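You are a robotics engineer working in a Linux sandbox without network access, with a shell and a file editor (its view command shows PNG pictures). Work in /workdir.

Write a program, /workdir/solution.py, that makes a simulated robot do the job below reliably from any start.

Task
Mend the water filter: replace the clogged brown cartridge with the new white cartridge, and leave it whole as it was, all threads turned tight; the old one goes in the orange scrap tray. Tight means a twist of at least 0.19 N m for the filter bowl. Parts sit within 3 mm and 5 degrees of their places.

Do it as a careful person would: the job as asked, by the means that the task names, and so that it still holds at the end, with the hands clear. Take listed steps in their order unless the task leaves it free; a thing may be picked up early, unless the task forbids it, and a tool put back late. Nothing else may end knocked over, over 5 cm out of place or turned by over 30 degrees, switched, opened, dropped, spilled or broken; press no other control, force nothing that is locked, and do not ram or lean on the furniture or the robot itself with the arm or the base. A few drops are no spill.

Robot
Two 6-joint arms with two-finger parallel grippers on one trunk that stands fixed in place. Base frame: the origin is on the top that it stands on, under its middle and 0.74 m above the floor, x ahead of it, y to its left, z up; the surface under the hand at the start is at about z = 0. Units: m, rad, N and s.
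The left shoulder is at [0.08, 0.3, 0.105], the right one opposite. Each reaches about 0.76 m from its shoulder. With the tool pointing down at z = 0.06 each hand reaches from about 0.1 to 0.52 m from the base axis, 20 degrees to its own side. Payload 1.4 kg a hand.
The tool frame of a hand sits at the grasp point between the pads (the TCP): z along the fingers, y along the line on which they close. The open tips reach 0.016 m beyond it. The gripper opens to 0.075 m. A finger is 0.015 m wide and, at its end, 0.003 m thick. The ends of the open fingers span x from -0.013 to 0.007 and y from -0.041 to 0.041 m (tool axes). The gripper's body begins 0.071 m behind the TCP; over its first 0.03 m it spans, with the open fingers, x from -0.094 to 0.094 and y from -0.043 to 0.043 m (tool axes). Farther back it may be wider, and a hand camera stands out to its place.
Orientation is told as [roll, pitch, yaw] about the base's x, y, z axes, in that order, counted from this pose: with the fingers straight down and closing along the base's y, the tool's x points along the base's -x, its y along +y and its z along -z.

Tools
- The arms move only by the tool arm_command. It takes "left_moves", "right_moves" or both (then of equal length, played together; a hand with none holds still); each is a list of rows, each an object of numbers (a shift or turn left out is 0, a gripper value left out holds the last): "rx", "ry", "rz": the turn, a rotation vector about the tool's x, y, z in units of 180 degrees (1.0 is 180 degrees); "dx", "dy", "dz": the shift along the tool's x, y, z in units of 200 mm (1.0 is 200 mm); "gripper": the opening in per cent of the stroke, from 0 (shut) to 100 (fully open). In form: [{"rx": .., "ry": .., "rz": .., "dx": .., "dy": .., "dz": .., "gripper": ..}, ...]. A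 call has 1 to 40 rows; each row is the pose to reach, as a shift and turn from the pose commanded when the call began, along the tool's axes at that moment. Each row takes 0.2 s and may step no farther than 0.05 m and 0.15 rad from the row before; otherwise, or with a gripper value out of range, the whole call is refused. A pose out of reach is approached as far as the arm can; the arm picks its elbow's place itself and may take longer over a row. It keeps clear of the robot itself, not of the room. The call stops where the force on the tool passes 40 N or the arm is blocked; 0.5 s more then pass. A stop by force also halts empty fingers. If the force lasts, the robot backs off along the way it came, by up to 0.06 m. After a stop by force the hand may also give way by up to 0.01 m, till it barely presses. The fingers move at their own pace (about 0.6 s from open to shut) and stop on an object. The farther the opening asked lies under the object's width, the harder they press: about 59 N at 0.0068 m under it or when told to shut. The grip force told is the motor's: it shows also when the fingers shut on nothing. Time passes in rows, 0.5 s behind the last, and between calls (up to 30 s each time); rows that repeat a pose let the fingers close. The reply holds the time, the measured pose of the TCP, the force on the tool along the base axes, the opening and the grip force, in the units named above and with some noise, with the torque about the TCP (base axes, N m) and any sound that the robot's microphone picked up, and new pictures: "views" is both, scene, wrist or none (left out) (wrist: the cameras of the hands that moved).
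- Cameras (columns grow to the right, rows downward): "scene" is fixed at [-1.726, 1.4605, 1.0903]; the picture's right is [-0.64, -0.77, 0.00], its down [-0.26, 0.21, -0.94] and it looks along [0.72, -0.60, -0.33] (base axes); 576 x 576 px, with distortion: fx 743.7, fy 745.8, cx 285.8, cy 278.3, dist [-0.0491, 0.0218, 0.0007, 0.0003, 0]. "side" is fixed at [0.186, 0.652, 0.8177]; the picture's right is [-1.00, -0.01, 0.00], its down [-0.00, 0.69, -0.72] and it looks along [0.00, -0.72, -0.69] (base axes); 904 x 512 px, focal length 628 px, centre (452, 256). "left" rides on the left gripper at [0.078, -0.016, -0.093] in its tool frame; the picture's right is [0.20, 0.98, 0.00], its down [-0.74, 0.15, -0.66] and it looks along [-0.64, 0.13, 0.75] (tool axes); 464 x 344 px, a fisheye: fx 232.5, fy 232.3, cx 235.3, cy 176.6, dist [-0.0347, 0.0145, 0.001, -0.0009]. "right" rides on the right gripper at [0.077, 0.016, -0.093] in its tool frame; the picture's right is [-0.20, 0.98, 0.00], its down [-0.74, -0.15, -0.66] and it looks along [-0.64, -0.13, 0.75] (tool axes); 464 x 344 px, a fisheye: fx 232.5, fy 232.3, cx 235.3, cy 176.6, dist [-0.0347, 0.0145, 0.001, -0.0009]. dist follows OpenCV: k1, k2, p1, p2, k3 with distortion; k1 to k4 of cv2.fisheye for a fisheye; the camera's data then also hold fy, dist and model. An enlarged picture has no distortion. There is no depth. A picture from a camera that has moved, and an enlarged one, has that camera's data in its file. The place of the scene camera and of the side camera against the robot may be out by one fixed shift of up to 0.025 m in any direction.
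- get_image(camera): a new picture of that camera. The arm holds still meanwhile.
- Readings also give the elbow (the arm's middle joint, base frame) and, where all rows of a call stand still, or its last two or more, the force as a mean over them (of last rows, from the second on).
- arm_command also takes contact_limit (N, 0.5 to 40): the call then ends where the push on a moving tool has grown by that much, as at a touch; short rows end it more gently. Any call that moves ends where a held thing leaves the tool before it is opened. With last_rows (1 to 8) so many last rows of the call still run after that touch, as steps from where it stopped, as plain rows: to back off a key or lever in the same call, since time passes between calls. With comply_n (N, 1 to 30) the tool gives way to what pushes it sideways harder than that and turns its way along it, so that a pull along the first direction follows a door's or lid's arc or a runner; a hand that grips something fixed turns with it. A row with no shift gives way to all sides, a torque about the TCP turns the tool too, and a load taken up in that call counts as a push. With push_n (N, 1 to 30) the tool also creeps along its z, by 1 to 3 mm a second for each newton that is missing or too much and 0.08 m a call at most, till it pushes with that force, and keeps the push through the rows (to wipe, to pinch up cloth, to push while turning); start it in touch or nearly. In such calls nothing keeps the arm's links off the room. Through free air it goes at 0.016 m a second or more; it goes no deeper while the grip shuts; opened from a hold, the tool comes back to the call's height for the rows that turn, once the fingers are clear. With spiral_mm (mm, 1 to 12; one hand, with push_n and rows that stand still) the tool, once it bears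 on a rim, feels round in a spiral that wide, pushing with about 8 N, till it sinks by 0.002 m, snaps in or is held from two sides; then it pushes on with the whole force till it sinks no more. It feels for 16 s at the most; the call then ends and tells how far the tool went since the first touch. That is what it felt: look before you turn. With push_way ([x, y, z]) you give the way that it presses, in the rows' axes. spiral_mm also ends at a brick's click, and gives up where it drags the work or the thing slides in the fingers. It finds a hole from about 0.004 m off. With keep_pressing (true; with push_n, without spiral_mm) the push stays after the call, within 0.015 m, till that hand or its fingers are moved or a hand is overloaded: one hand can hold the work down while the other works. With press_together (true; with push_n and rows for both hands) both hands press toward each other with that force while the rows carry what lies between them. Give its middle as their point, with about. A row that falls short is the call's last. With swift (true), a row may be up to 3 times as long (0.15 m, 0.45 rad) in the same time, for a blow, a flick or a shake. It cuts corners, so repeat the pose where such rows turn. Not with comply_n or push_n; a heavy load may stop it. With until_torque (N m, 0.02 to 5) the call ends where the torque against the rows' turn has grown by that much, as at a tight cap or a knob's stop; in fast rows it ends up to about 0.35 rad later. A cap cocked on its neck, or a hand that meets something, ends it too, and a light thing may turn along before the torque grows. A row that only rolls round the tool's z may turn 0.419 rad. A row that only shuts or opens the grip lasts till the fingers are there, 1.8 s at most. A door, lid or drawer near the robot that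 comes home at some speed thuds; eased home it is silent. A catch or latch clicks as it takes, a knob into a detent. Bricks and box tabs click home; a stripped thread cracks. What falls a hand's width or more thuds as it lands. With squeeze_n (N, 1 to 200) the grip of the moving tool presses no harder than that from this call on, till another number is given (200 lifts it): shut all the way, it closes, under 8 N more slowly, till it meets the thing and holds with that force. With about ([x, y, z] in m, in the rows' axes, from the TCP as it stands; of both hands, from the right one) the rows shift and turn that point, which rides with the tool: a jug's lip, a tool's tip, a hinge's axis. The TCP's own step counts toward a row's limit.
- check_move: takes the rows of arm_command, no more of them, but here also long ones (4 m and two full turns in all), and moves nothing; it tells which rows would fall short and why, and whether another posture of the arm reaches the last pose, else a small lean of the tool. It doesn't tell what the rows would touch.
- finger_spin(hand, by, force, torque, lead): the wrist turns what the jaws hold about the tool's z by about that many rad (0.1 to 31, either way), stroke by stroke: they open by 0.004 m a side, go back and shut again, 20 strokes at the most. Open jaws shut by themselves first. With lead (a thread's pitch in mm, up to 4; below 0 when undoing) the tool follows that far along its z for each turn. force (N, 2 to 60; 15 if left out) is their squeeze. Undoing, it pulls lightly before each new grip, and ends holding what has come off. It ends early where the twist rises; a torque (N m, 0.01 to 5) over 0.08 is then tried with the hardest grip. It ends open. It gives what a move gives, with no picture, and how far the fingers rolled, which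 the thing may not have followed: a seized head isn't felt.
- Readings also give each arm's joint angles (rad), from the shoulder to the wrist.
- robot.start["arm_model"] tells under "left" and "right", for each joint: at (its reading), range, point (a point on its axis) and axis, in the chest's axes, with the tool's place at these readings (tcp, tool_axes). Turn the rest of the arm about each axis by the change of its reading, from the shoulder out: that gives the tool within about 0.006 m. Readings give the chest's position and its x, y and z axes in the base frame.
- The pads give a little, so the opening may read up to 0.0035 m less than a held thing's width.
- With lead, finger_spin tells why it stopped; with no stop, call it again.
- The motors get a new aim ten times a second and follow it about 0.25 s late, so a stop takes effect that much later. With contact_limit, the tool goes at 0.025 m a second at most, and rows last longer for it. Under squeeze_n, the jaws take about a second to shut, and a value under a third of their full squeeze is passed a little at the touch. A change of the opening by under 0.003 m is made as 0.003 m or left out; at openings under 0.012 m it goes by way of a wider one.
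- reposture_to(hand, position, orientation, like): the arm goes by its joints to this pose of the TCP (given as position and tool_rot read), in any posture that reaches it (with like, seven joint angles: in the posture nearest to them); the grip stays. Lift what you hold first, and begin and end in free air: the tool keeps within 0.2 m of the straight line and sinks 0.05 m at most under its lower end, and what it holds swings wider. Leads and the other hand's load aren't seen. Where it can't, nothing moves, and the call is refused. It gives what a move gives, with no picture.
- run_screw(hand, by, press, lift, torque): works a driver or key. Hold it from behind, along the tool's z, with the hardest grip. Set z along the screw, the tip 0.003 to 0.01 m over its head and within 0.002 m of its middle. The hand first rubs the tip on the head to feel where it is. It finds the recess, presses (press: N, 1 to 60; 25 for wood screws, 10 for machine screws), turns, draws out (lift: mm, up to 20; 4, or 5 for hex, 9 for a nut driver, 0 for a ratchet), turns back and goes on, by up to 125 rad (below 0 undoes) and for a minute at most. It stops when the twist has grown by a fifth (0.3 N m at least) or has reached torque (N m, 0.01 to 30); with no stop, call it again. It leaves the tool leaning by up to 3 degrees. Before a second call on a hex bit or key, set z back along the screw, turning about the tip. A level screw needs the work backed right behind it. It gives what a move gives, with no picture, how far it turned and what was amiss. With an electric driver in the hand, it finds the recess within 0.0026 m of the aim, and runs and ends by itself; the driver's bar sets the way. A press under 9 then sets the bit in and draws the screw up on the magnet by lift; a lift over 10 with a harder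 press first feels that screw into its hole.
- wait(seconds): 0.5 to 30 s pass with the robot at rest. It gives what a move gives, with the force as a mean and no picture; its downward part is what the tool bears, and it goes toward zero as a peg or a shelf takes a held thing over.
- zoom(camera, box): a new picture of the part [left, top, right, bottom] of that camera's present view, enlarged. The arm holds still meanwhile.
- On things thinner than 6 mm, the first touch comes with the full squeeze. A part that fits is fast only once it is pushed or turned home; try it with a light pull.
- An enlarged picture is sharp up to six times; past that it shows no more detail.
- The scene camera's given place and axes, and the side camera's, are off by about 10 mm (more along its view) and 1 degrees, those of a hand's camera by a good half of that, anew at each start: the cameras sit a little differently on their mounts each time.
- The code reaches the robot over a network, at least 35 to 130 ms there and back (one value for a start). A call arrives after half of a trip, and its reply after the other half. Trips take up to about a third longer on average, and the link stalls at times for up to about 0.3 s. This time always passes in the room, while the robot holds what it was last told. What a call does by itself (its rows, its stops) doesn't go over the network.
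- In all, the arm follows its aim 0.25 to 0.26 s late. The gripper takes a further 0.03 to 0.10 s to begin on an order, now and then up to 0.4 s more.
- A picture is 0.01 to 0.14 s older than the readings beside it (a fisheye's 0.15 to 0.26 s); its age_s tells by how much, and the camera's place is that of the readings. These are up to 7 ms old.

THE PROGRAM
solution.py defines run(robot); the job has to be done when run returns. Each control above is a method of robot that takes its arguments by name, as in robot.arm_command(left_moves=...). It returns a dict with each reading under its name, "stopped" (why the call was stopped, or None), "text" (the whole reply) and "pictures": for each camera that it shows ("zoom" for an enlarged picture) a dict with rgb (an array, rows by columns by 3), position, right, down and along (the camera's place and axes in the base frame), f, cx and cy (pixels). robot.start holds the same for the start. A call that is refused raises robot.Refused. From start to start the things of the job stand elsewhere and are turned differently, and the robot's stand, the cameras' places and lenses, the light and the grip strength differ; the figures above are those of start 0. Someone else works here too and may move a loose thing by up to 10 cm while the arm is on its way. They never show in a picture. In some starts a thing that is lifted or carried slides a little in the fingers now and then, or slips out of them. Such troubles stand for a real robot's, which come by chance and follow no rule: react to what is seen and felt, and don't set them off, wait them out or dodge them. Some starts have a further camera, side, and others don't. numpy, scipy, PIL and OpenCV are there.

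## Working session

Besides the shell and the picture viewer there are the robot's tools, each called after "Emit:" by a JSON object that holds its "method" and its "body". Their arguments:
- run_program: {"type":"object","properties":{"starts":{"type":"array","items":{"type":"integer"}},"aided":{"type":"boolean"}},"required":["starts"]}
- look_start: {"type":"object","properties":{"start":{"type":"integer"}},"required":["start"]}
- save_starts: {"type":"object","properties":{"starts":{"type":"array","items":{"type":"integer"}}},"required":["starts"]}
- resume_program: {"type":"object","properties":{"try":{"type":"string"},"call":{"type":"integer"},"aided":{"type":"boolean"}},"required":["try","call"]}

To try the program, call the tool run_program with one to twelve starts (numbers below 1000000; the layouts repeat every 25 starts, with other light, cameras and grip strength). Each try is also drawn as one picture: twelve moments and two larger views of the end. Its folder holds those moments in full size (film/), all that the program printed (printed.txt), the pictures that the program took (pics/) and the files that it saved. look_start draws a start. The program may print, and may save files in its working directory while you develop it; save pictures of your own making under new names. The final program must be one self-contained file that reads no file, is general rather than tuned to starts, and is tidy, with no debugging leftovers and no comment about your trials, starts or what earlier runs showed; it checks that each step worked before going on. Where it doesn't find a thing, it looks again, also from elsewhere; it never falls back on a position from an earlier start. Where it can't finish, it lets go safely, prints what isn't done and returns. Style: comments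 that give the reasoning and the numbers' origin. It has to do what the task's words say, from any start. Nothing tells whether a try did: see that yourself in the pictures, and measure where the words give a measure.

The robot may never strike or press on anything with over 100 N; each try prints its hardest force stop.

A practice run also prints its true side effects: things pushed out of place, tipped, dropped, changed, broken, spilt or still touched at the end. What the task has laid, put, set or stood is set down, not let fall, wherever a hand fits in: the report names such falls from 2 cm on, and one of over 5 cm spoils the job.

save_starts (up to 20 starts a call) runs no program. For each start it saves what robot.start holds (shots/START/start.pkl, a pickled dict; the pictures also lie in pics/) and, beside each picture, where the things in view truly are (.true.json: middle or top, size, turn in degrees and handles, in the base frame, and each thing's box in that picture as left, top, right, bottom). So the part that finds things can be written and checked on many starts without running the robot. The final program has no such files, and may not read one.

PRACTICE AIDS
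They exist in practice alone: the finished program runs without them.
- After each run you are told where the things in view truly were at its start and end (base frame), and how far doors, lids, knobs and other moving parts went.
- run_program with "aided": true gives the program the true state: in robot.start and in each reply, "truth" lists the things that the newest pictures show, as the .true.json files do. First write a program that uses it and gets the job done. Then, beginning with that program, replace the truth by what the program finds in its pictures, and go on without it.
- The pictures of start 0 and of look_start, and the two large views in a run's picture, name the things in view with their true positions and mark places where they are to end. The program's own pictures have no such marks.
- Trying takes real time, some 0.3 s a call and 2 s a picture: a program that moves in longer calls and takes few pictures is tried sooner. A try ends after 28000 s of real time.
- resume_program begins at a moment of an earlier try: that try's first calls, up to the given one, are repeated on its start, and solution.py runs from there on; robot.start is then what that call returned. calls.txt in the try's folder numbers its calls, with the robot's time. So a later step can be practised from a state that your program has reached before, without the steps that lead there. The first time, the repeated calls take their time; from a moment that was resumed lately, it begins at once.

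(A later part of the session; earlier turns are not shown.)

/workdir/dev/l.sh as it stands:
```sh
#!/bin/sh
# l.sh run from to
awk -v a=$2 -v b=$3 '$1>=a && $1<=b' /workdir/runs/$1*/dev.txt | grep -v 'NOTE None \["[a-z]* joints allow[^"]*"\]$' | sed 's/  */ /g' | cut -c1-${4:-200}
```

```bash
cd /workdir && ls runs/031_start67 runs/031_start67/film; sh dev/l.sh 031_start74 500 562 220 | head -130
```

```text
runs/031_start67:
calls.txt
dev.txt
film
film.png
pics
printed.txt
solution.py
state_143.pkl
state_182.pkl
state_203.pkl
state_222.pkl
state_245.pkl
state_262.pkl
state_282.pkl
state_305.pkl
state_334.pkl
state_339.pkl
state_355.pkl
state_383.pkl
state_41.pkl
state_414.pkl
state_427.pkl
state_444.pkl
state_453.pkl
state_462.pkl
state_584.pkl
views.pkl

runs/031_start67/film:
00_0s.png
01_45s.png
02_68s.png
03_117s.png
04_169s.png
05_215s.png
06_303s.png
07_379s.png
08_528s.png
09_729s.png
10_813s.png
11_938s.png
 500 590.3 . r n1 g100 200 p [171.9 127.2 101.8] aim-p [-1.2 0.0 -0.4] [-0.1 0.2 0.1] F [-0.7 -2.6 -1.4] T [-40.0 20.0 -20.0] gap 74.5
 501 593.2 . r n12 p [153.9 78.4 195.2] aim-p [-0.2 -2.9 1.6] [-0.7 0.2 -0.7] F [ 0.8 0.6 -2. ] T [50.0 60.0 40.0] gap 74.5
 502 593.2 fit 0.54 L1.55 at [177.6 124.7 2.6] moved [7.3 -6.3 2.6] lean [-2.4 1.2] <- find
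 502 593.2 > recover
 502 593.2 STEP ['bas+whi+low+res+upp+car+str', 'bow'] [None, None]
 502 593.2 > take bowl bow right h0.070/t37 0.5050
 503 594.4 . r n1 g100 200 p [153.8 78.0 195.4] aim-p [-0.1 -2.5 1.4] [-0.7 0.2 -0.7] F [ 0.7 1.3 -2.2] T [40.0 -30.0 30.0] gap 74.5
 505 598.2 . r n15 p [349.6 -141.4 158.5] aim-p [-1.1 0.9 0.0] [0.1 0.1 0.6] F [0.7 0.3 0.9] T [-60.0 40.0 -70.0] gap 74.5
 506 598.2 fit 0.69 L0.58 at [408.0 -116.8 -5.1] moved [2.7 -7.7 -5.1] lean [-0.2 2.8] <- find
 506 598.2 > close_in right bowl 0.0997
 507 600.2 . r n7 p [378.0 -125.9 114.6] aim-p [0.6 -2.1 -1.0] [-0.9 -0.5 0.1] F [ 0.2 -1.3 1.4] T [-10.0 60.0 10.0] gap 74.5
 508 600.2 fit 0.66 L0.57 at [406.7 -117.1 -3.9] moved [-1.3 -0.3 1.2] lean [-0.2 3.1] <- follow
 509 601.7 . r n4 p [392.0 -121.0 88.9] aim-p [1.9 -1.4 1.2] [-0.7 -0.9 0.2] F [-3.1 -1.9 -0.7] T [40.0 130.0 -10.0] gap 74.5
 510 601.7 fit 0.71 L0.65 at [406.9 -117.3 -2.5] moved [0.2 -0.3 1.3] lean [-0.6 3.0] <- follow
 511 602.8 . r n2 p [393.3 -119.8 91.7] aim-p [-0.2 -1.5 2.1] [-0.5 -0.5 0.3] F [4.1 1.3 0.9] T [40.0 90.0 -10.0] gap 74.5
 512 602.8 fit 0.71 L0.61 at [405.4 -116.5 -2.6] moved [-1.5 0.8 -0.1] lean [-0.5 3.0] <- follow
 513 603.8 . r n2 p [390.4 -119.7 92.5] aim-p [-2.7 -1.4 -0.3] [-0.6 0.8 -0.3] F [3.7 1.1 1.3] T [30.0 20.0 20.0] gap 74.5
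 514 603.8 fit 0.66 L0.57 at [404.5 -116.2 -2.2] moved [-0.9 0.3 0.4] lean [-1.0 2.9] <- follow
 515 605.3 . r n4 p [398.2 -114.0 76.8] aim-p [1.7 0.0 -1.2] [0.1 -0.3 -0.4] F [-1.1 -0.7 2.3] T [-50.0 60.0 20.0] gap 74.5
 516 605.3 fit 0.68 L0.46 at [405.2 -114.9 -2.8] moved [0.7 1.3 -0.6] lean [-0.7 3.1] <- follow
 517 606.3 . r n2 p [400.5 -113.6 74.8] aim-p [2.0 -0.5 1.0] [-0.5 -0.3 0.3] F [-3.4 -2.8 -0.2] T [50.0 90.0 10.0] gap 74.5
 518 606.3 fit 0.67 L0.45 at [405.0 -115.8 -2.6] moved [-0.3 -0.9 0.3] lean [-0.5 3.3] <- follow
 519 607.6 . r n1 g0 30 p [401.6 -112.2 75.8] aim-p [0.9 -1.9 0.0] [-0.5 -0.1 0.2] F [1.4 0.5 2.2] T [90.0 70.0 10.0] gap 66.6
 520 607.6 fit 0.70 L0.37 at [404.8 -115.8 -2.5] moved [-0.2 -0.0 0.1] lean [-0.4 3.2] <- follow
 521 610.1 . r n9 p [399.8 -111.4 103.7] aim-p [0.0 -0.2 3.7] [0.2 -0.5 -0.3] F [ 0.1 0. -4.8] T [10.0 -40.0 50.0] gap 66.6
 522 610.1 > parting bowl 
 522 610.1 fit 0.71 L0.37 at [402.4 -115.4 25.1] moved [-0.1 0.2 -0.0] lean [0.2 3.6] <- evidence
 522 610.1 fit 0.33 L0.43 at [406.8 -115.7 -1.9] moved [2.1 0.2 0.6] lean [-0.2 2.7] <- evidence
 522 610.1 fit 0.71 L0.37 at [402.4 -115.4 25.1] moved [-0.1 0.2 -0.0] lean [0.2 3.6] <- evidence
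 522 610.1 < parting bowl
 523 611.4 . r n3 p [397.7 -110.7 117.4] aim-p [0.3 -0.5 3.1] [-0.1 0.0 -0.6] F [ 0.4 -0.4 -4.1] T [10.0 -50.0 50.0] gap 66.6
 523 611.4 > recover
 523 611.4 STEP ['bas+whi+low+res+upp+car+str'] [None, 'bow']
 523 611.4 > stack right filter 1.3251
 525 616.0 . r n19 p [155.7 96.2 260.6] aim-p [-1.1 1.6 -1.2] [-0.2 0.6 0.7] F [-0.2 0.2 -0.2] T [40.0 -20.0 -40.0] gap 66.6
 526 616.0 fit 0.77 L0.37 at [160.7 97.3 182.7] moved [-0.5 -0.1 -0.0] lean [-2.9 1.6] <- measure_load
 526 616.0 fit 0.76 L0.37 at [160.7 97.3 182.7] moved [-0.5 -0.1 0.0] lean [-2.9 1.6] <- measure_load
 526 616.0 fit 0.48 L0.60 at [180.8 123.3 2.5] moved [13.0 -6.5 2.5] lean [-2.3 1.2] <- find
 526 616.0 > centre right filter 0.1805 0.0030
 527 617.8 . r n5 p [169.6 124.9 259.4] aim-p [-0.9 0.2 0.3] [-0.2 0.4 0.7] F [-2.6 -5.1 -5.8] T [60.0 -20.0 -50.0] gap 66.6
 528 617.8 fit 0.75 L0.37 at [173.5 126.4 181.2] moved [-0.0 0.2 0.0] lean [-2.1 1.5] <- measure_load
 528 617.8 fit 0.76 L0.38 at [173.5 126.4 181.2] moved [-0.0 0.2 0.0] lean [-2.1 1.5] <- measure_load
 528 617.8 fit 0.26 L0.33 at [182.2 124.0 3.2] moved [1.4 0.7 0.8] lean [-2.2 1.7] <- follow
 528 617.8 fit 0.82 L0.15 at [184.1 123.6 -25.6] moved [3.3 0.3 -28.0] lean [-2.0 1.9] <- follow
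 529 619.4 . r n4 p [174.0 127.8 231.6] aim-p [-0.1 2.7 3.4] [1.4 -0.2 0.7] F [0.5 5.7 1.9] T [-60.0 -40.0 -70.0] gap 66.6
 530 619.4 fit 0.76 L0.37 at [177.2 127.7 153.3] moved [-0.0 -0.2 -0.0] lean [-1.7 2.6] <- measure_load
 530 619.4 fit 0.75 L0.37 at [177.2 127.7 153.3] moved [-0.0 -0.2 -0.0] lean [-1.7 2.6] <- measure_load
 530 619.4 fit 0.69 L0.36 at [182.2 125.0 -22.1] moved [-1.8 1.4 3.5] lean [-1.8 2.3] <- follow
 531 620.5 . r n2 p [171.7 133.1 238.1] aim-p [-0.3 -1.6 -2.2] [-1.0 0.3 0.1] F [-0.3 -6. -5.5] T [70.0 0.0 -20.0] gap 66.6
 532 620.5 fit 0.77 L0.37 at [175.7 134.6 159.9] moved [0.0 0.1 0.0] lean [-2.1 1.7] <- measure_load
 532 620.5 fit 0.78 L0.37 at [175.7 134.6 159.9] moved [0.0 0.1 0.0] lean [-2.1 1.7] <- measure_load
 532 620.5 fit 0.80 L0.16 at [181.8 124.3 -24.9] moved [-0.4 -0.7 -2.8] lean [-2.0 2.2] <- follow
 533 621.7 . r n2 p [170.9 129.6 232.1] aim-p [1.6 2.8 3.6] [1.1 -0.2 -0.6] F [2.6 4.8 3.1] T [-20.0 0.0 20.0] gap 66.6
 534 621.7 fit 0.77 L0.37 at [174.5 129.6 154.1] moved [-0.0 -0.1 -0.0] lean [-2.0 2.7] <- measure_load
 534 621.7 fit 0.77 L0.37 at [174.5 129.6 154.1] moved [-0.0 -0.1 -0.0] lean [-2.0 2.7] <- measure_load
 534 621.7 fit 0.62 L0.33 at [181.8 125.1 -22.3] moved [0.0 0.8 2.6] lean [-2.2 1.9] <- follow
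 534 621.7 > centre right filter 0.1549 0.0020
 535 623.2 . r n4 p [172.0 128.3 209.7] aim-p [0.4 3.8 3.7] [1.1 -0.1 0.5] F [0.9 5.8 1.6] T [-70.0 -20.0 -60.0] gap 66.6
 536 623.2 fit 0.77 L0.37 at [175.8 129.0 131.5] moved [0.0 -0.1 -0.0] lean [-2.2 2.1] <- measure_load
 536 623.2 fit 0.77 L0.37 at [175.8 129.0 131.5] moved [-0.0 -0.1 -0.0] lean [-2.2 2.1] <- measure_load
 536 623.2 fit 0.66 L0.51 at [181.3 125.6 -21.3] moved [-0.5 0.5 1.0] lean [-2.1 2.1] <- follow
 537 624.4 . r n2 p [172.2 129.7 210.9] aim-p [-1.1 0.5 0.2] [-0.5 0.4 0.6] F [-0.9 -3.9 -4.4] T [40.0 -40.0 -50.0] gap 66.6
 538 624.4 fit 0.78 L0.37 at [176.0 130.4 132.7] moved [-0.0 -0.1 -0.0] lean [-2.2 1.9] <- measure_load
 538 624.4 fit 0.78 L0.37 at [176.0 130.4 132.7] moved [-0.0 -0.1 -0.0] lean [-2.2 1.9] <- measure_load
 538 624.4 fit 0.67 L0.43 at [180.9 122.6 -22.3] moved [-0.4 -3.0 -1.0] lean [-2.1 2.4] <- follow
 538 624.4 > centre right filter 0.1293 0.0020
 539 626.0 . r n4 p [172.9 128.6 184.3] aim-p [-0.7 1.5 2.8] [0.9 0.2 0.7] F [0.9 5.9 1.4] T [-100.0 -30.0 -20.0] gap 66.6
 540 626.0 fit 0.74 L0.37 at [176.9 129.0 105.8] moved [0.3 0.4 0.0] lean [-2.3 2.2] <- measure_load
 540 626.0 fit 0.73 L0.37 at [176.9 129.0 105.8] moved [0.3 0.5 0.0] lean [-2.3 2.2] <- measure_load
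 540 626.0 fit 0.59 L0.71 at [180.5 127.6 -21.6] moved [-0.5 4.9 0.7] lean [-2.0 1.1] <- follow
 540 626.0 > centre right filter 0.1037 0.0020
 541 627.5 . r n4 p [173.4 128.8 160.8] aim-p [-0.6 0.8 1.8] [0.8 0.2 0.5] F [1.3 5.7 1.2] T [-40.0 -40.0 -40.0] gap 66.6
 542 627.5 fit 0.79 L0.37 at [177.2 130.9 82.7] moved [0.2 0.4 0.1] lean [-2.1 1.1] <- measure_load
 542 627.5 fit 0.79 L0.37 at [177.2 130.9 82.7] moved [0.2 0.4 0.1] lean [-2.1 1.1] <- measure_load
 542 627.5 fit 0.55 L0.83 at [178.9 130.4 -21.4] moved [-1.6 2.9 0.2] lean [-1.9 0.5] <- follow
 542 627.5 > centre right filter 0.0781 0.0020
 543 629.1 . r n4 p [172.8 127.7 135.4] aim-p [-0.9 3.4 2.2] [1.4 0.4 -0.1] F [0.7 4.6 0.4] T [-60.0 -40.0 0.0] gap 66.6
 544 629.1 fit 0.75 L0.37 at [176.0 130.1 57.1] moved [-0.0 -0.2 -0.0] lean [-1.6 0.7] <- measure_load
 544 629.1 fit 0.75 L0.37 at [176.0 130.0 57.1] moved [0.0 -0.3 -0.0] lean [-1.6 0.7] <- measure_load
 544 629.1 fit 0.51 L0.99 at [176.9 130.4 -21.5] moved [-1.9 -0.0 -0.1] lean [-1.9 0.2] <- follow
 544 629.1 > centre right filter 0.0525 0.0010
 545 630.7 . r n4 p [170.4 128.0 118.7] aim-p [0.5 2.4 -6.8] [-0.6 0.2 -0.2] F [-0.3 -4.1 13.7] T [-200.0 -60.0 40.0] gap 66.6
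 546 630.7 fit 0.79 L0.38 at [174.2 130.0 40.7] moved [-0.1 -3.0 -0.2] lean [-2.1 0.9] <- measure_load
 546 630.7 fit 0.82 L0.38 at [174.2 129.9 40.7] moved [-0.2 -3.1 -0.1] lean [-2.0 1.1] <- measure_load
 546 630.7 fit 0.47 L1.04 at [175.8 129.7 -24.0] moved [-1.1 -0.7 -2.4] lean [-1.8 0.1] <- follow
 547 632.1 . r n3 p [171.4 130.2 114.6] aim-p [-1.3 -1.6 -5.7] [-0.6 1.0 -0.1] F [ -4.8 -10. 19.6] T [-160.0 -280.0 -100.0] gap 66.0
 548 632.1 fit 0.87 L0.34 at [174.8 129.8 39.0] moved [-0.9 -5.5 2.5] lean [-2.1 1.0] <- measure_load
 548 632.1 fit 0.84 L0.33 at [174.8 129.6 39.0] moved [-0.9 -5.7 2.6] lean [-2.0 1.1] <- measure_load
 548 632.1 fit 0.49 L1.00 at [176.5 129.0 -25.8] moved [0.7 -0.7 -1.8] lean [-1.8 0.4] <- follow
 549 633.3 . r n2 p [171.9 130.8 108.5] aim-p [-0.3 -0.3 -5.7] [-0.2 0.6 -0.5] F [ -5.7 -13. 26.9] T [-470.0 -270.0 -40.0] gap 66.3
 550 633.3 fit 0.81 L0.32 at [174.5 129.1 33.7] moved [-0.3 -3.1 1.2] lean [-2.0 1.4] <- measure_load
 550 633.3 fit 0.81 L0.32 at [174.4 128.9 33.8] moved [-0.4 -3.2 1.3] lean [-1.9 1.6] <- measure_load
 550 633.3 fit 0.49 L0.97 at [175.9 128.2 -30.9] moved [-0.6 -0.8 -5.1] lean [-1.6 0.7] <- follow
 551 634.8 NOTE stopped in row 3 (right hand): the force on the tool passed its limit at 47 N (the readings are from after the stop); the commanded pose is now the measured one ['stopped in row 3 (right hand): the force 
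 551 634.8 . r n3 p [171.9 131.9 113.2] aim-p [0.0 0.0 0.0] [0.0 0.0 0.0] F [ -5.6 -20.6 7.2] T [2730.0 -620.0 10.0] gap 66.3
 551 634.8 ! TROUBLE the right hand was stopped: stopped in row 3 (right hand): the force on the tool passed its limit at 47 N (the readings are from after the stop); the commanded pose is now the measured one
 551 634.8 ! TROUBLE the right hand was stopped: stopped in row 3 (right hand): the force on the tool passed its limit at 47 N (the readings are from after the stop); the commanded pose is now the measured one
 551 634.8 > recover
 552 638.7 . r n17 p [154.8 99.2 249.2] aim-p [-0.5 -2.6 9.0] [1.5 -0.8 -0.5] F [-1. -4.1 -5.9] T [20.0 0.0 40.0] gap 66.0
 552 638.7 STEP ['bas+whi+low+res+upp+car+str'] [None, 'bow']
 552 638.7 > stack right filter 1.1642
 554 640.7 . r n6 p [151.4 100.7 243.1] aim-p [1.9 2.0 12.5] [3.2 -0.7 -0.5] F [1. 3.9 2.4] T [-100.0 50.0 60.0] gap 66.0
 555 640.7 fit 0.84 L0.33 at [153.8 95.7 168.3] moved [0.6 1.9 -0.4] lean [-1.5 4.5] <- measure_load
 555 640.7 fit 0.82 L0.33 at [153.8 95.8 168.3] moved [0.6 2.0 -0.4] lean [-1.5 4.5] <- measure_load
 555 640.7 fit 0.51 L0.56 at [182.6 120.9 4.8] moved [13.1 -8.5 4.8] lean [-4.6 -3.0] <- find
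 555 640.7 > centre right filter 0.1805 0.0030
 556 642.3 . r n4 p [161.4 105.7 257.5] aim-p [2.8 2.1 4.5] [1.0 -1.3 0.0] F [0.6 3. 1.1] T [-50.0 70.0 10.0] gap 66.0
 557 642.3 fit 0.79 L0.33 at [167.3 110.2 183.2] moved [0.1 0.2 0.1] lean [-3.9 -2.8] <- measure_load
 557 642.3 fit 0.78 L0.33 at [167.3 110.2 183.2] moved [0.1 0.2 0.1] lean [-3.9 -2.8] <- measure_load
 557 642.3 fit 0.24 L0.15 at [183.7 118.5 3.6] moved [1.1 -2.4 -1.2] lean [-4.6 -3.1] <- follow
 557 642.3 fit 0.26 L0.15 at [183.9 118.9 2.6] moved [1.3 -2.0 -2.1] lean [-4.4 -3.2] <- follow
 557 642.3 ! TROUBLE the filter was lost from sight
 557 642.3 ! TROUBLE the filter was lost from sight
 557 642.3 > recover
 558 643.8 . r n4 p [154.3 105.0 255.6] aim-p [-0.5 -3.5 -1.2] [-0.8 0.3 -0.4] F [ 0.6 -4.4 -4.9] T [90.0 -20.0 80.0] gap 66.0
 558 643.8 STEP ['bas+whi+low+res+upp+car+str'] [None, 'bow']
 558 643.8 > stack right filter 1.7987
 560 646.6 . r n10 p [166.3 76.2 255.9] aim-p [-2.3 -1.6 -0.1] [-0.4 0.3 1.1] F [-2. -3.6 -5.4] T [60.0 -60.0 -50.0] gap 66.0
 561 646.6 fit 0.75 L0.33 at [169.9 77.8 181.5] moved [-0.9 -0.0 -0.1] lean [-2.9 -0.0] <- measure_load
 561 646.6 fit 0.77 L0.33 at [169.9 77.9 181.5] moved [-0.9 -0.0 -0.1] lean [-2.9 -0.0] <- measure_load
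 561 646.6 fit 0.47 L0.54 at [177.2 117.3 6.7] moved [16.2 10.4 6.7] lean [-6.2 -1.4] <- find
 561 646.6 > centre right filter 0.1805 0.0030
 562 648.6 . r n6 p [148.8 109.4 260.6] aim-p [1.6 3.2 1.5] [0.6 0.1 -0.5] F [ 0.1 -3.2 -2.7] T [-70.0 40.0 60.0] gap 66.0
```

```bash
cd /workdir && cat dev/v.py; K=1.5 python3 dev/v.py 031_start74 526:2 528:2 528:3 530:2 555:2 557:2
```

```text
# v.py run n1 n2 ... : overlays of the fits in these pictures
exec(open('/workdir/dev/off.py').read()); use('p1','p2','p3','p4','p5')
def load(run):
    return pickle.load(open(glob.glob(f'/workdir/runs/{run}*/views.pkl')[0],'rb'))
class FA: pass
def mkview(r):
    a=FA(); a.gap=r['gap']; a.camera=r['camera']; a.given_camera=r['given']; a.table_tint=r['tint']; return View(a,r['pic'])
if __name__=='__main__':
    R={r['n']:r for r in load(sys.argv[1])}; ims=[]; k=float(__import__('os').environ.get('K',1.4))
    for n in sys.argv[2:]:
        n,_,w=n.partition(':'); r=R[min(R,key=lambda m:abs(m-int(n)))]; v=mkview(r); im=up(v.rgb,k); F=r['fits']
        if w: F=[F[int(i)] for i in w.split(',') if i!='x']
        for i,f in enumerate(F):
            v.screens=[(Shape(**s),p) for s,p in f[5]]; dots(im,v.outline(Shape(**f[0]),f[2],np.zeros(3),.003)[0],k,[(255,255,0),(255,0,255),(0,255,255),(255,0,0)][i%4],10)
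        cv2.putText(im,'%d %s'%(r['n'],' '.join('%.2f'%f[3] for f in F)),(5,20),0,.6,(0,255,0),2); ims.append(im)
    sheet(ims,3 if len(ims)>4 else 2)
```

View /workdir/pics/m.png

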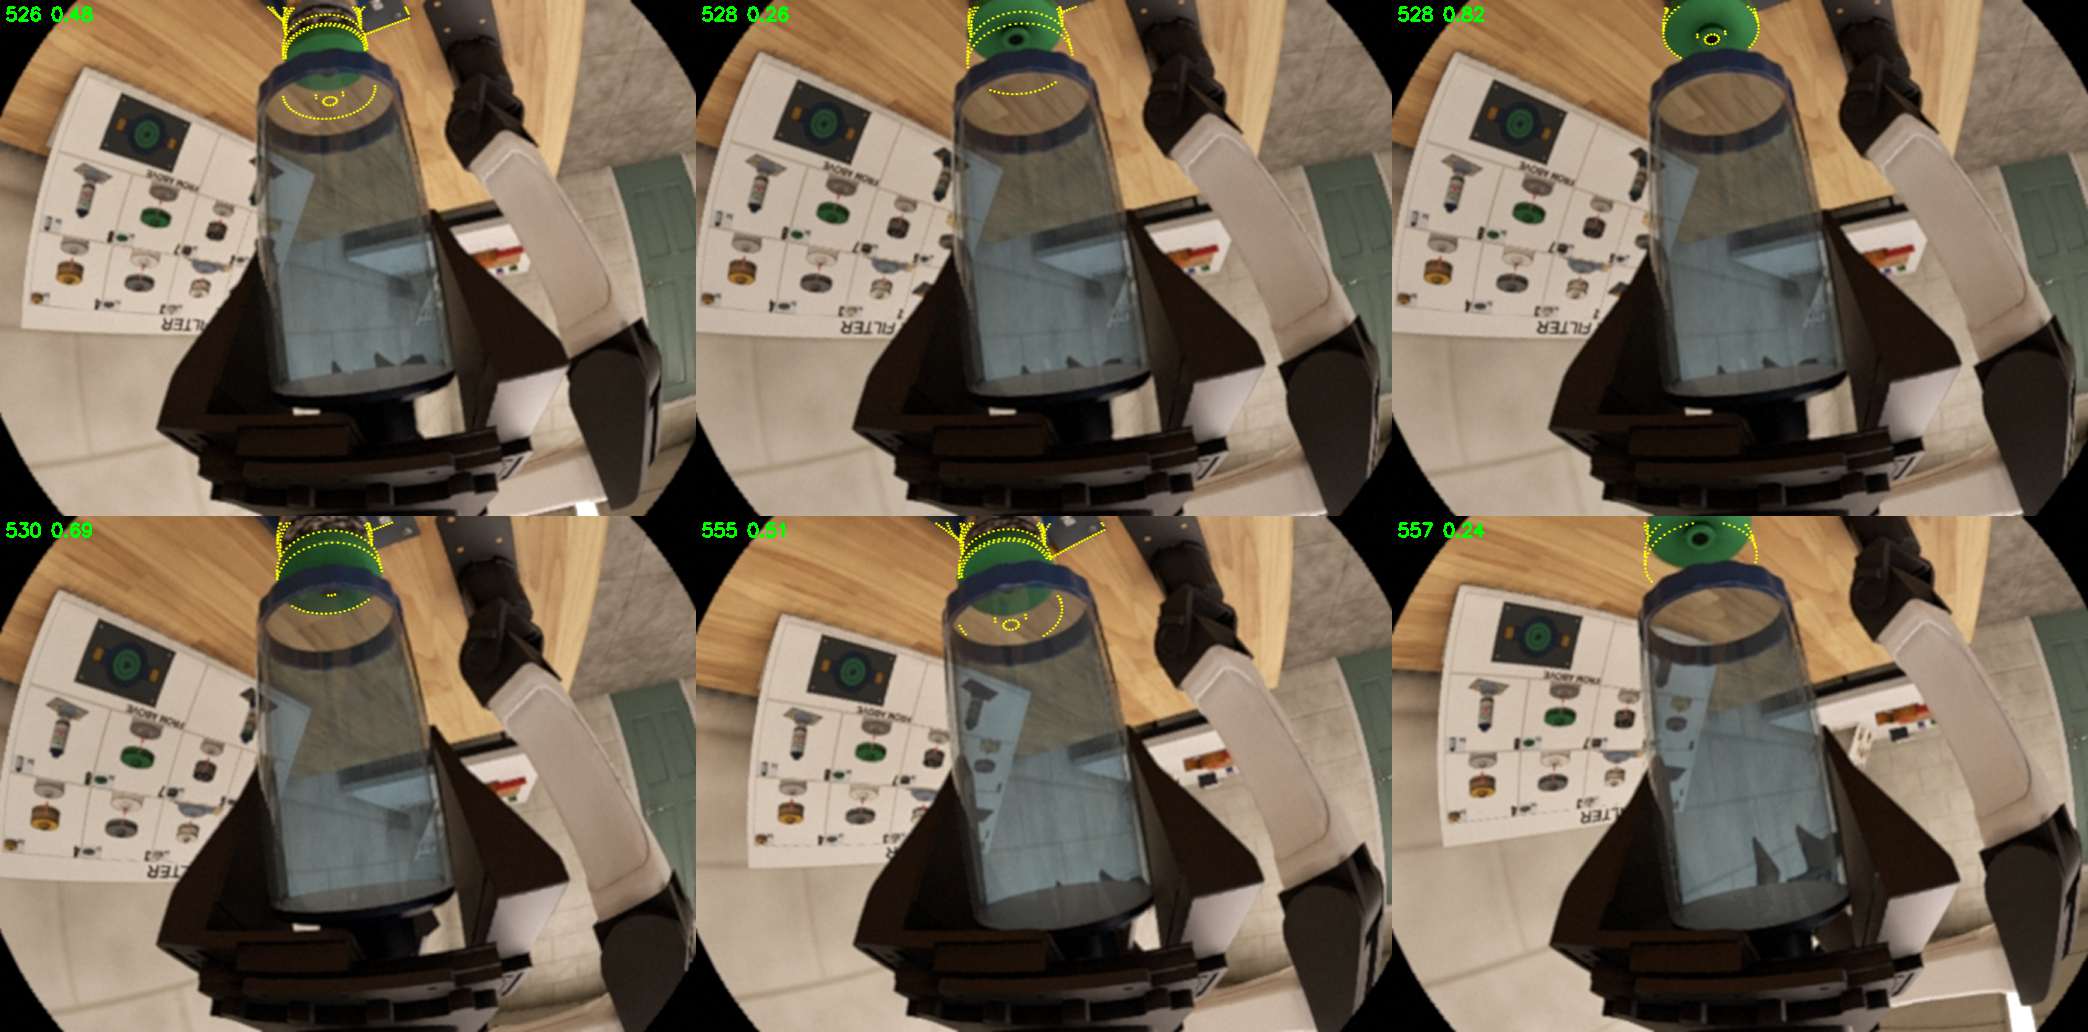

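```bash
cd /workdir && sh dev/l.sh 031_start74 405 502 200 | head -150
```

```text
 405 505.3 fit 0.63 L0.30 at [170.0 132.1 87.8] moved [0.5 -0.5 -0.7] lean [-0.3 -0.6] <- measure_load
 405 505.3 fit 0.64 L0.30 at [170.6 131.5 87.2] moved [1.1 -1.2 -1.3] lean [-0.6 -0.1] <- measure_load
 405 505.3 fit 0.70 L0.76 at [167.0 134.9 2.3] moved [-2.4 0.0 0.8] lean [0.2 -0.8] <- follow
 406 506.4 . l n2 p [166.6 133.4 132.1] aim-p [-1.9 1.2 1.5] [0.2 0.8 -0.3] F [ 1.2 -0.4 -1.2] T [-40.0 -70.0 80.0] gap 53.4
 407 506.4 fit 0.66 L0.30 at [166.6 133.2 88.9] moved [-0.0 0.1 -0.0] lean [-0.3 -0.8] <- measure_load
 407 506.4 fit 0.65 L0.30 at [166.6 133.2 88.9] moved [-0.0 0.1 0.0] lean [-0.3 -0.8] <- measure_load
 407 506.4 fit 0.71 L0.74 at [166.9 133.3 2.4] moved [-0.1 -1.5 0.1] lean [-0.1 -0.6] <- follow
 407 506.4 > centre left filter 0.0540 0.0010
 408 508.2 . l n5 p [167.4 132.3 100.7] aim-p [-1.1 -1.3 -1.9] [-0.5 0.4 0.2] F [-0.6 -0.3 1.8] T [30.0 -10.0 -30.0] gap 53.4
 409 508.2 fit 0.69 L0.30 at [167.9 131.9 57.4] moved [-0.0 0.1 0.1] lean [-0.1 -0.3] <- measure_load
 409 508.2 fit 0.68 L0.30 at [167.9 131.9 57.4] moved [-0.0 0.1 0.1] lean [-0.1 -0.3] <- measure_load
 409 508.2 fit 0.68 L0.70 at [168.5 131.8 1.7] moved [1.6 -1.5 -0.7] lean [-0.1 -0.4] <- follow
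 410 510.9 . l n10 p [168.1 132.0 84.6] aim-p [-0.2 -2.1 -0.6] [-0.4 0.2 -0.5] F [-1.3 0.4 1.9] T [50.0 -20.0 60.0] gap 53.4
 411 510.9 fit 0.78 L0.30 at [167.2 132.8 42.0] moved [-0.8 1.0 0.8] lean [0.3 -0.8] <- measure_load
 411 510.9 fit 0.79 L0.30 at [167.0 133.2 42.4] moved [-1.0 1.5 1.1] lean [0.5 -1.1] <- measure_load
 411 510.9 fit 0.67 L0.69 at [168.0 132.6 1.5] moved [-0.4 0.8 -0.2] lean [-0.2 -0.5] <- follow
 411 510.9 OFFSET [0.4 0.7 -1.5]
 411 510.9 > withdraw left
 412 511.9 . l n1 p [167.7 132.6 83.7] aim-p [-0.1 -0.7 0.7] [-0.2 0.0 -0.1] F [ 0.6 -0.6 -0.6] T [40.0 30.0 0.0] gap 53.4
 413 512.8 . l n1 g100 200 p [167.7 132.6 83.8] aim-p [-0.1 -0.7 0.6] [-0.2 0.1 -0.1] F [-0.2 -0.5 0. ] T [0.0 0.0 -30.0] gap 75.1
 414 514.5 . l n6 p [164.8 138.0 125.0] aim-p [-1.9 0.9 1.6] [0.1 0.4 -0.5] F [-0.4 -0.8 -2.1] T [-60.0 -30.0 40.0] gap 75.1
 415 514.5 fit 0.43 L1.12 at [166.2 134.6 3.1] moved [-3.8 2.9 3.1] lean [1.0 -0.9] <- find
 415 514.5 > recover
 415 514.5 STEP ['bas+whi+low', 'bow', 'res+upp+car+str'] [None, None]
 415 514.5 > take resin cartridge res+upp+car+str right h0.016/t30 0.2159
 417 519.8 . l n21 p [317.9 450.2 327.2] aim-p [1.9 -0.2 2.8] [0.2 -0.6 -0.3] F [-0.8 -0.9 -2.7] T [-10.0 100.0 30.0] gap 75.1
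 418 520.7 . r n1 g100 200 p [316.3 -449.0 328.3] aim-p [3.5 -1.0 1.7] [-0.5 -0.3 0.6] F [ 1.7 -0.1 2.9] T [10.0 80.0 -50.0] gap 74.5
 420 523.7 . r n12 p [357.9 -291.2 119.3] aim-p [3.0 -0.1 -0.4] [0.1 -0.6 1.0] F [1. 0.5 1.9] T [-20.0 30.0 -60.0] gap 74.5
 421 523.7 fit 0.75 L0.64 at [414.0 -284.6 -6.1] moved [-3.2 -5.7 -6.1] lean [1.4 2.6] <- find
 421 523.7 > close_in right resin cartridge 0.1080
 422 526.0 . r n8 p [387.5 -286.4 63.6] aim-p [2.5 -2.3 -1.1] [-0.4 -0.4 0.2] F [-0.6 0.2 1.2] T [50.0 60.0 10.0] gap 74.5
 423 526.0 fit 0.72 L0.58 at [414.7 -283.9 -4.8] moved [0.7 0.7 1.3] lean [1.2 3.0] <- follow
 424 527.7 . r n5 p [403.0 -284.0 36.1] aim-p [1.0 -0.7 1.1] [-0.2 -0.3 -0.5] F [-0.3 0.2 1.8] T [20.0 40.0 30.0] gap 74.5
 425 527.7 fit 0.67 L0.55 at [414.2 -283.0 -3.4] moved [-0.6 0.9 1.3] lean [0.9 3.1] <- follow
 426 528.8 . r n2 p [403.0 -284.0 38.1] aim-p [-2.3 -0.0 2.8] [-0.2 0.2 -0.6] F [ 1.1 -0.2 -2.8] T [40.0 -40.0 90.0] gap 74.5
 427 528.8 fit 0.65 L0.55 at [413.0 -282.7 -2.2] moved [-1.2 0.4 1.2] lean [1.0 3.2] <- follow
 428 529.9 . r n2 p [400.3 -282.6 39.6] aim-p [-3.3 -0.9 1.0] [-0.1 0.3 -0.7] F [ 1.7 -0.8 -1. ] T [60.0 -100.0 60.0] gap 74.5
 429 529.9 fit 0.65 L0.56 at [412.3 -282.5 -3.0] moved [-0.6 0.1 -0.8] lean [1.1 3.4] <- follow
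 430 531.3 . r n4 p [407.7 -281.1 21.3] aim-p [2.1 -0.8 -0.1] [-0.2 -0.4 -0.7] F [-1.9 -0.8 1. ] T [10.0 50.0 70.0] gap 74.5
 431 531.3 fit 0.71 L0.49 at [414.1 -282.0 -3.2] moved [1.8 0.5 -0.2] lean [1.1 3.2] <- follow
 432 532.5 . r n2 p [411.4 -281.9 20.9] aim-p [2.8 -0.6 1.6] [0.1 -0.4 -0.5] F [-3.6 0.1 0.5] T [40.0 30.0 60.0] gap 74.5
 433 532.5 fit 0.66 L0.48 at [413.8 -282.8 -3.3] moved [-0.3 -0.8 -0.0] lean [1.2 3.0] <- follow
 434 534.1 . r n1 g0 30 p [412.8 -281.9 21.6] aim-p [1.4 -0.6 0.9] [0.1 -0.3 -0.4] F [ 1.3 -0.1 -0.3] T [60.0 40.0 30.0] gap 53.4
 435 534.1 fit 0.82 L0.29 at [413.1 -283.9 -3.0] moved [-0.8 -1.1 0.3] lean [1.1 3.2] <- follow
 436 537.1 . r n9 p [412.1 -279.4 51.0] aim-p [-0.3 -1.3 2.4] [0.0 -0.1 -0.6] F [-0.5 -0.3 -3.6] T [10.0 -70.0 40.0] gap 53.0
 437 537.1 > parting resin cartridge 
 437 537.1 fit 0.42 L0.29 at [411.1 -281.7 26.1] moved [-1.6 -0.6 -0.3] lean [1.7 3.7] <- evidence
 437 537.1 fit 0.48 L0.22 at [413.4 -279.4 50.5] moved [0.0 0.2 -0.8] lean [1.4 3.3] <- evidence
 437 537.1 fit 0.29 L0.17 at [413.6 -278.7 63.6] moved [0.1 0.4 2.3] lean [1.4 3.4] <- evidence
 437 537.1 fit 0.30 L0.10 at [414.2 -277.1 88.5] moved [0.0 0.5 2.3] lean [1.5 3.4] <- evidence
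 437 537.1 fit 0.73 L0.43 at [412.0 -282.4 1.1] moved [-1.1 1.5 4.1] lean [1.4 3.1] <- evidence
 437 537.1 fit 0.48 L0.22 at [413.4 -279.4 50.5] moved [0.0 0.2 -0.8] lean [1.4 3.3] <- evidence
 437 537.1 fit 0.44 L0.28 at [413.6 -282.3 -0.7] moved [0.5 1.6 2.3] lean [0.7 3.3] <- evidence
 437 537.1 < parting None
 437 537.1 > lower right 0.0294
 438 538.2 . r n1 p [411.4 -279.6 50.2] aim-p [0.4 -1.1 0.7] [0.0 -0.3 -0.4] F [ 2.5 0.7 -0.9] T [20.0 10.0 40.0] gap 53.0
 439 539.0 . r n1 p [409.5 -280.5 47.9] aim-p [2.3 -0.2 0.5] [0.1 -0.7 -0.4] F [ 1.3 0.3 -0.1] T [10.0 40.0 40.0] gap 53.0
 440 539.7 . r n1 p [410.1 -280.2 46.7] aim-p [1.7 -0.5 -0.8] [0.1 -0.3 -0.3] F [-0.5 -0.3 1.8] T [-10.0 60.0 10.0] gap 53.0
 441 540.5 . r n1 p [411.3 -280.6 46.1] aim-p [0.5 -0.1 -2.7] [-0.0 0.1 -0.3] F [0.1 1. 8.6] T [20.0 70.0 30.0] gap 53.0
 441 540.5 < lower 0.0054
 441 540.5 ! TROUBLE the resin cartridge didn't come up
 441 540.5 > recover
 441 540.5 > withdraw right
 442 541.2 . r n1 p [411.4 -280.3 46.6] aim-p [-0.1 -0.3 -0.5] [-0.0 0.1 -0.1] F [3.2 0.2 2.1] T [0.0 70.0 10.0] gap 53.0
 443 542.1 . r n1 g100 200 p [411.4 -280.6 46.6] aim-p [-0.1 0.0 -0.5] [-0.0 0.1 -0.1] F [1.8 0.1 0.2] T [10.0 0.0 -10.0] gap 75.1
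 444 544.7 . r n10 p [363.4 -288.0 116.2] aim-p [-2.6 -0.0 1.6] [0.3 0.6 0.7] F [-0.4 1. -2.3] T [-30.0 -70.0 -30.0] gap 75.1
 444 544.7 STEP ['bas+whi+low', 'bow', 'res+upp+car+str'] [None, None]
 444 544.7 > take resin cartridge res+upp+car+str right h0.016/t30 -0.7210
 445 545.5 . r n1 g100 200 p [363.1 -288.0 116.2] aim-p [-2.3 -0.0 1.6] [0.3 0.6 0.7] F [ 0.2 1. -2.2] T [-20.0 -30.0 -50.0] gap 75.1
 447 548.2 . r n10 p [375.0 -236.9 119.5] aim-p [-0.3 -1.9 -0.6] [-0.6 0.1 -0.7] F [-1.9 -2.2 -1.8] T [70.0 -30.0 50.0] gap 75.1
 448 548.2 fit 0.81 L0.63 at [409.2 -289.3 -1.6] moved [-8.8 -12.4 -1.6] lean [1.3 2.8] <- find
 448 548.2 > close_in right resin cartridge 0.1080
 449 549.4 . r n3 p [369.0 -244.5 114.2] aim-p [-2.2 -2.5 0.4] [-0.6 0.4 -0.5] F [ 0.6 -0.9 1. ] T [70.0 -10.0 -20.0] gap 75.1
 450 549.4 fit 0.80 L0.63 at [409.1 -289.6 -1.9] moved [-0.2 -0.3 -0.3] lean [1.4 2.9] <- follow
 451 551.5 . r n7 p [389.0 -267.8 64.8] aim-p [1.0 1.2 -0.4] [0.4 -0.0 0.3] F [0.3 0.2 1.8] T [-30.0 30.0 -80.0] gap 75.1
 452 551.5 fit 0.71 L0.58 at [410.4 -285.7 -1.4] moved [1.3 3.9 0.5] lean [1.5 2.9] <- follow
 453 552.6 . r n2 p [390.7 -261.3 64.3] aim-p [-1.3 0.3 1.4] [0.5 0.3 -0.2] F [-3.3 -1.7 -0.9] T [0.0 -30.0 10.0] gap 75.1
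 454 552.6 fit 0.73 L0.58 at [408.5 -284.2 -0.9] moved [-1.9 1.5 0.5] lean [1.6 3.1] <- follow
 455 554.0 . r n4 p [400.8 -272.6 41.1] aim-p [-0.6 0.1 -1.1] [0.3 0.2 0.5] F [ 1.2 -0.3 2.3] T [-40.0 30.0 -40.0] gap 75.1
 456 554.0 fit 0.78 L0.56 at [409.0 -284.7 -1.5] moved [0.5 -0.5 -0.5] lean [1.6 3.1] <- follow
 457 555.5 . r n4 p [408.5 -281.0 22.9] aim-p [-1.0 0.6 -0.7] [0.2 0.3 0.6] F [-0.5 -0.1 1.2] T [-20.0 60.0 -40.0] gap 75.1
 458 555.5 fit 0.82 L0.48 at [408.5 -283.5 -1.3] moved [-0.5 1.2 0.2] lean [1.8 3.0] <- follow
 459 556.5 . r n2 p [408.7 -278.0 22.8] aim-p [-3.8 -0.6 0.2] [0.1 0.8 -0.1] F [ 0.6 -0.1 -2. ] T [-30.0 -60.0 -40.0] gap 75.1
 460 556.5 fit 0.77 L0.44 at [407.3 -281.8 -0.8] moved [-1.2 1.7 0.4] lean [1.7 2.9] <- follow
 461 557.6 . r n2 p [405.5 -276.8 23.1] aim-p [-2.6 -0.3 1.8] [0.2 -0.0 -0.4] F [ 1.8 -0.1 -1.4] T [40.0 -30.0 60.0] gap 75.1
 462 557.6 fit 0.77 L0.48 at [407.2 -281.7 -0.8] moved [-0.1 0.1 0.1] lean [1.9 2.9] <- follow
 463 558.7 . r n2 p [407.8 -278.2 25.3] aim-p [-1.2 0.4 1.1] [0.4 -0.4 -0.2] F [-0.8 0.4 -2.4] T [10.0 -10.0 20.0] gap 75.1
 464 558.7 fit 0.81 L0.54 at [408.0 -283.2 -0.4] moved [0.7 -1.4 0.4] lean [1.8 3.0] <- follow
 465 559.8 . r n2 p [407.7 -279.1 25.5] aim-p [-0.7 -0.4 0.1] [0.1 -0.3 0.4] F [ 3.4 1.2 -0.7] T [-30.0 20.0 -20.0] gap 75.1
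 466 559.8 fit 0.78 L0.53 at [407.7 -283.8 -0.5] moved [-0.3 -0.6 -0.1] lean [1.9 3.0] <- follow
 467 560.9 . r n2 p [404.9 -279.9 23.0] aim-p [2.7 0.5 2.2] [0.4 -0.7 0.4] F [ 2.7 1.4 -0.4] T [-20.0 50.0 -50.0] gap 75.1
 468 560.9 fit 0.77 L0.50 at [407.6 -283.9 -1.2] moved [-0.2 -0.2 -0.7] lean [2.0 3.0] <- follow
 469 561.9 . r n2 p [406.6 -280.3 22.9] aim-p [2.3 0.8 1.2] [0.4 -0.3 0.4] F [-1.9 0. 0.3] T [-40.0 40.0 -80.0] gap 75.1
 470 561.9 fit 0.80 L0.49 at [408.3 -283.7 -1.3] moved [0.7 0.3 -0.1] lean [2.1 2.7] <- follow
 471 563.6 . r n1 g0 30 p [408.6 -279.4 23.2] aim-p [0.3 -0.1 0.9] [0.3 -0.2 0.1] F [-4.2 -1.4 -0.6] T [20.0 -50.0 -40.0] gap 53.7
 472 563.6 fit 0.88 L0.30 at [407.4 -283.1 -1.1] moved [-0.9 0.6 0.1] lean [2.2 3.0] <- follow
 473 566.0 . r n9 p [407.4 -276.7 50.7] aim-p [-0.2 -0.3 4.1] [0.3 -0.5 -0.6] F [ 0.3 -0.2 -3.8] T [40.0 -50.0 50.0] gap 53.7
 474 566.0 > parting resin cartridge 
 474 566.0 fit 0.83 L0.30 at [405.9 -280.2 26.3] moved [-0.1 0.0 0.0] lean [2.7 3.2] <- evidence
 474 566.0 fit 0.89 L0.22 at [407.4 -279.0 51.3] moved [0.2 -0.1 0.1] lean [2.5 3.4] <- evidence
 474 566.0 fit 0.91 L0.14 at [407.0 -277.6 61.2] moved [-0.7 0.7 0.0] lean [2.6 3.3] <- evidence
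 474 566.0 fit 0.89 L0.11 at [408.1 -276.2 86.2] moved [-0.8 0.7 0.0] lean [2.5 3.3] <- evidence
 474 566.0 fit 0.38 L0.43 at [407.7 -284.4 0.1] moved [0.3 -1.3 1.2] lean [2.2 3.0] <- evidence
 474 566.0 fit 0.83 L0.30 at [405.9 -280.2 26.3] moved [-0.1 0.0 0.0] lean [2.7 3.2] <- evidence
 474 566.0 < parting resin cartridge
 475 567.5 . r n3 p [406.7 -274.8 65.7] aim-p [-0.8 -0.5 2.5] [0.0 -0.2 -0.4] F [ 0.5 -0.3 -2.6] T [0.0 0.0 20.0] gap 53.7
 475 567.5 > recover
 475 567.5 STEP ['bas+whi+low', 'bow'] [None, 'res+upp+car+str']
 475 567.5 > stack right filter 1.3221
 477 574.2 . r n27 p [167.9 125.9 145.2] aim-p [-1.1 4.0 1.7] [1.1 -0.1 0.7] F [-0.5 -5. -2.6] T [-30.0 -40.0 -80.0] gap 53.7
 478 574.2 fit 0.83 L0.35 at [170.2 128.4 121.3] moved [-0.0 0.5 0.2] lean [-3.7 0.8] <- measure_load
 478 574.2 fit 0.81 L0.35 at [170.2 128.5 121.3] moved [0.0 0.6 0.2] lean [-3.7 0.8] <- measure_load
 478 574.2 fit 0.55 L0.91 at [176.4 128.0 3.3] moved [6.8 -3.6 3.3] lean [-1.9 0.9] <- find
 478 574.2 > centre right filter 0.1220 0.0030
 479 575.4 . r n2 p [173.2 128.5 148.7] aim-p [-3.0 -1.7 0.2] [-0.3 0.4 0.8] F [-1.7 -3.5 -2.6] T [40.0 -30.0 -70.0] gap 53.7
 480 575.4 fit 0.84 L0.35 at [174.7 131.0 124.4] moved [-0.0 0.0 0.0] lean [-2.0 1.0] <- measure_load
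 480 575.4 fit 0.84 L0.35 at [174.7 131.0 124.4] moved [-0.0 0.0 0.0] lean [-2.0 1.0] <- measure_load
 480 575.4 fit 0.52 L0.86 at [175.7 125.3 1.5] moved [-0.6 -2.7 -1.7] lean [-2.0 1.0] <- follow
 481 576.6 . r n2 p [169.6 123.9 143.8] aim-p [-1.8 3.6 5.7] [1.3 0.1 0.4] F [0.2 5.4 0.3] T [-60.0 -10.0 -40.0] gap 53.7
 482 576.6 fit 0.83 L0.35 at [171.5 126.5 119.9] moved [0.0 -0.0 0.0] lean [-1.9 1.5] <- measure_load
 482 576.6 fit 0.82 L0.35 at [171.5 126.6 119.8] moved [0.0 0.0 -0.0] lean [-1.9 1.5] <- measure_load
 482 576.6 fit 0.53 L0.92 at [175.1 128.6 2.5] moved [-0.7 3.2 1.0] lean [-2.1 0.5] <- follow
 483 577.8 . r n2 p [168.5 127.4 148.1] aim-p [-0.7 2.9 4.6] [1.1 0.1 -0.4] F [-0.8 1.2 -2. ] T [-90.0 10.0 20.0] gap 53.7
 484 577.8 fit 0.81 L0.35 at [170.2 130.0 123.8] moved [-0.0 0.0 0.0] lean [-2.2 0.4] <- measure_load
 484 577.8 fit 0.81 L0.35 at [170.2 130.0 123.8] moved [-0.0 -0.0 0.0] lean [-2.1 0.4] <- measure_load
 484 577.8 fit 0.55 L0.91 at [176.1 128.8 2.8] moved [1.0 0.3 0.2] lean [-2.2 0.5] <- follow
 484 577.8 > centre right filter 0.0890 0.0010
 485 579.6 . r n5 p [171.1 126.0 115.4] aim-p [0.6 2.8 2.8] [0.7 -0.0 0.1] F [ 1.2 5.1 -0.3] T [-80.0 10.0 20.0] gap 53.7
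 486 579.6 fit 0.81 L0.35 at [172.8 128.6 91.7] moved [-0.0 -0.1 -0.0] lean [-2.1 0.3] <- measure_load
 486 579.6 fit 0.83 L0.35 at [172.8 128.6 91.7] moved [-0.0 -0.1 0.0] lean [-2.1 0.3] <- measure_load
 486 579.6 fit 0.58 L0.87 at [176.9 130.8 2.4] moved [0.8 2.0 -0.4] lean [-2.3 0.1] <- follow
 487 581.0 . r n2 p [171.0 129.0 116.4] aim-p [0.4 2.9 0.3] [0.4 -0.3 0.4] F [ 0.2 0.4 -0.3] T [-40.0 60.0 10.0] gap 53.7
 488 581.0 fit 0.82 L0.35 at [173.1 131.7 92.3] moved [-0.0 0.0 -0.0] lean [-2.4 0.0] <- measure_load
 488 581.0 fit 0.80 L0.35 at [173.1 131.8 92.3] moved [0.0 0.1 -0.0] lean [-2.4 -0.0] <- measure_load
 488 581.0 fit 0.56 L0.87 at [176.4 129.9 1.5] moved [-0.5 -0.9 -0.9] lean [-2.5 0.2] <- follow
 489 582.1 . r n2 p [170.4 127.1 112.7] aim-p [0.9 2.6 3.7] [0.7 -0.5 -0.1] F [ 1.6 6. -0.2] T [-40.0 60.0 -10.0] gap 53.7
 490 582.1 fit 0.82 L0.35 at [172.3 129.8 88.5] moved [-0.1 -0.1 0.0] lean [-2.5 0.3] <- measure_load
 490 582.1 fit 0.83 L0.35 at [172.3 129.8 88.5] moved [-0.1 -0.1 0.0] lean [-2.5 0.3] <- measure_load
 490 582.1 fit 0.55 L0.87 at [175.4 130.3 1.9] moved [-1.0 0.4 0.4] lean [-2.5 0.1] <- follow
 491 583.3 . r n2 p [169.9 127.6 114.3] aim-p [-0.9 -0.2 2.8] [-0.1 0.0 -0.7] F [ 0.6 1.3 -3.5] T [10.0 70.0 50.0] gap 53.7
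 492 583.3 fit 0.80 L0.35 at [171.7 130.4 90.2] moved [0.0 0.1 -0.0] lean [-2.6 0.0] <- measure_load
 492 583.3 fit 0.81 L0.35 at [171.7 130.4 90.2] moved [0.0 0.1 -0.0] lean [-2.6 0.0] <- measure_load
 492 583.3 fit 0.55 L0.87 at [174.6 130.4 2.1] moved [-0.8 0.1 0.3] lean [-2.5 0.1] <- follow
 493 584.5 . r n2 p [169.3 129.5 117.2] aim-p [-1.6 -3.0 -2.2] [-1.0 0.0 -0.5] F [ 1. 1.5 -1.3] T [40.0 50.0 70.0] gap 53.7
 494 584.5 fit 0.85 L0.35 at [171.2 132.5 93.2] moved [0.0 0.1 0.0] lean [-2.4 -0.4] <- measure_load
 494 584.5 fit 0.85 L0.35 at [171.2 132.5 93.2] moved [0.0 0.1 0.0] lean [-2.4 -0.4] <- measure_load
 494 584.5 fit 0.57 L0.87 at [174.7 130.0 1.5] moved [0.2 -0.4 -0.6] lean [-2.5 0.2] <- follow
 495 585.7 . r n2 p [168.8 127.6 115.9] aim-p [-0.3 -2.9 -3.6] [-1.0 -0.2 0.3] F [0.1 0.2 0.4] T [40.0 90.0 -10.0] gap 53.7
 496 585.7 fit 0.82 L0.35 at [170.6 130.3 92.0] moved [-0.0 -0.1 0.0] lean [-2.7 0.2] <- measure_load
 496 585.7 fit 0.81 L0.35 at [170.6 130.3 92.0] moved [-0.0 -0.1 0.0] lean [-2.7 0.2] <- measure_load
```

```bash
cd /workdir && K=1.5 python3 dev/v.py 031_start74 411 415 437:4 478:2 502 435
```

```text
(no output)
```

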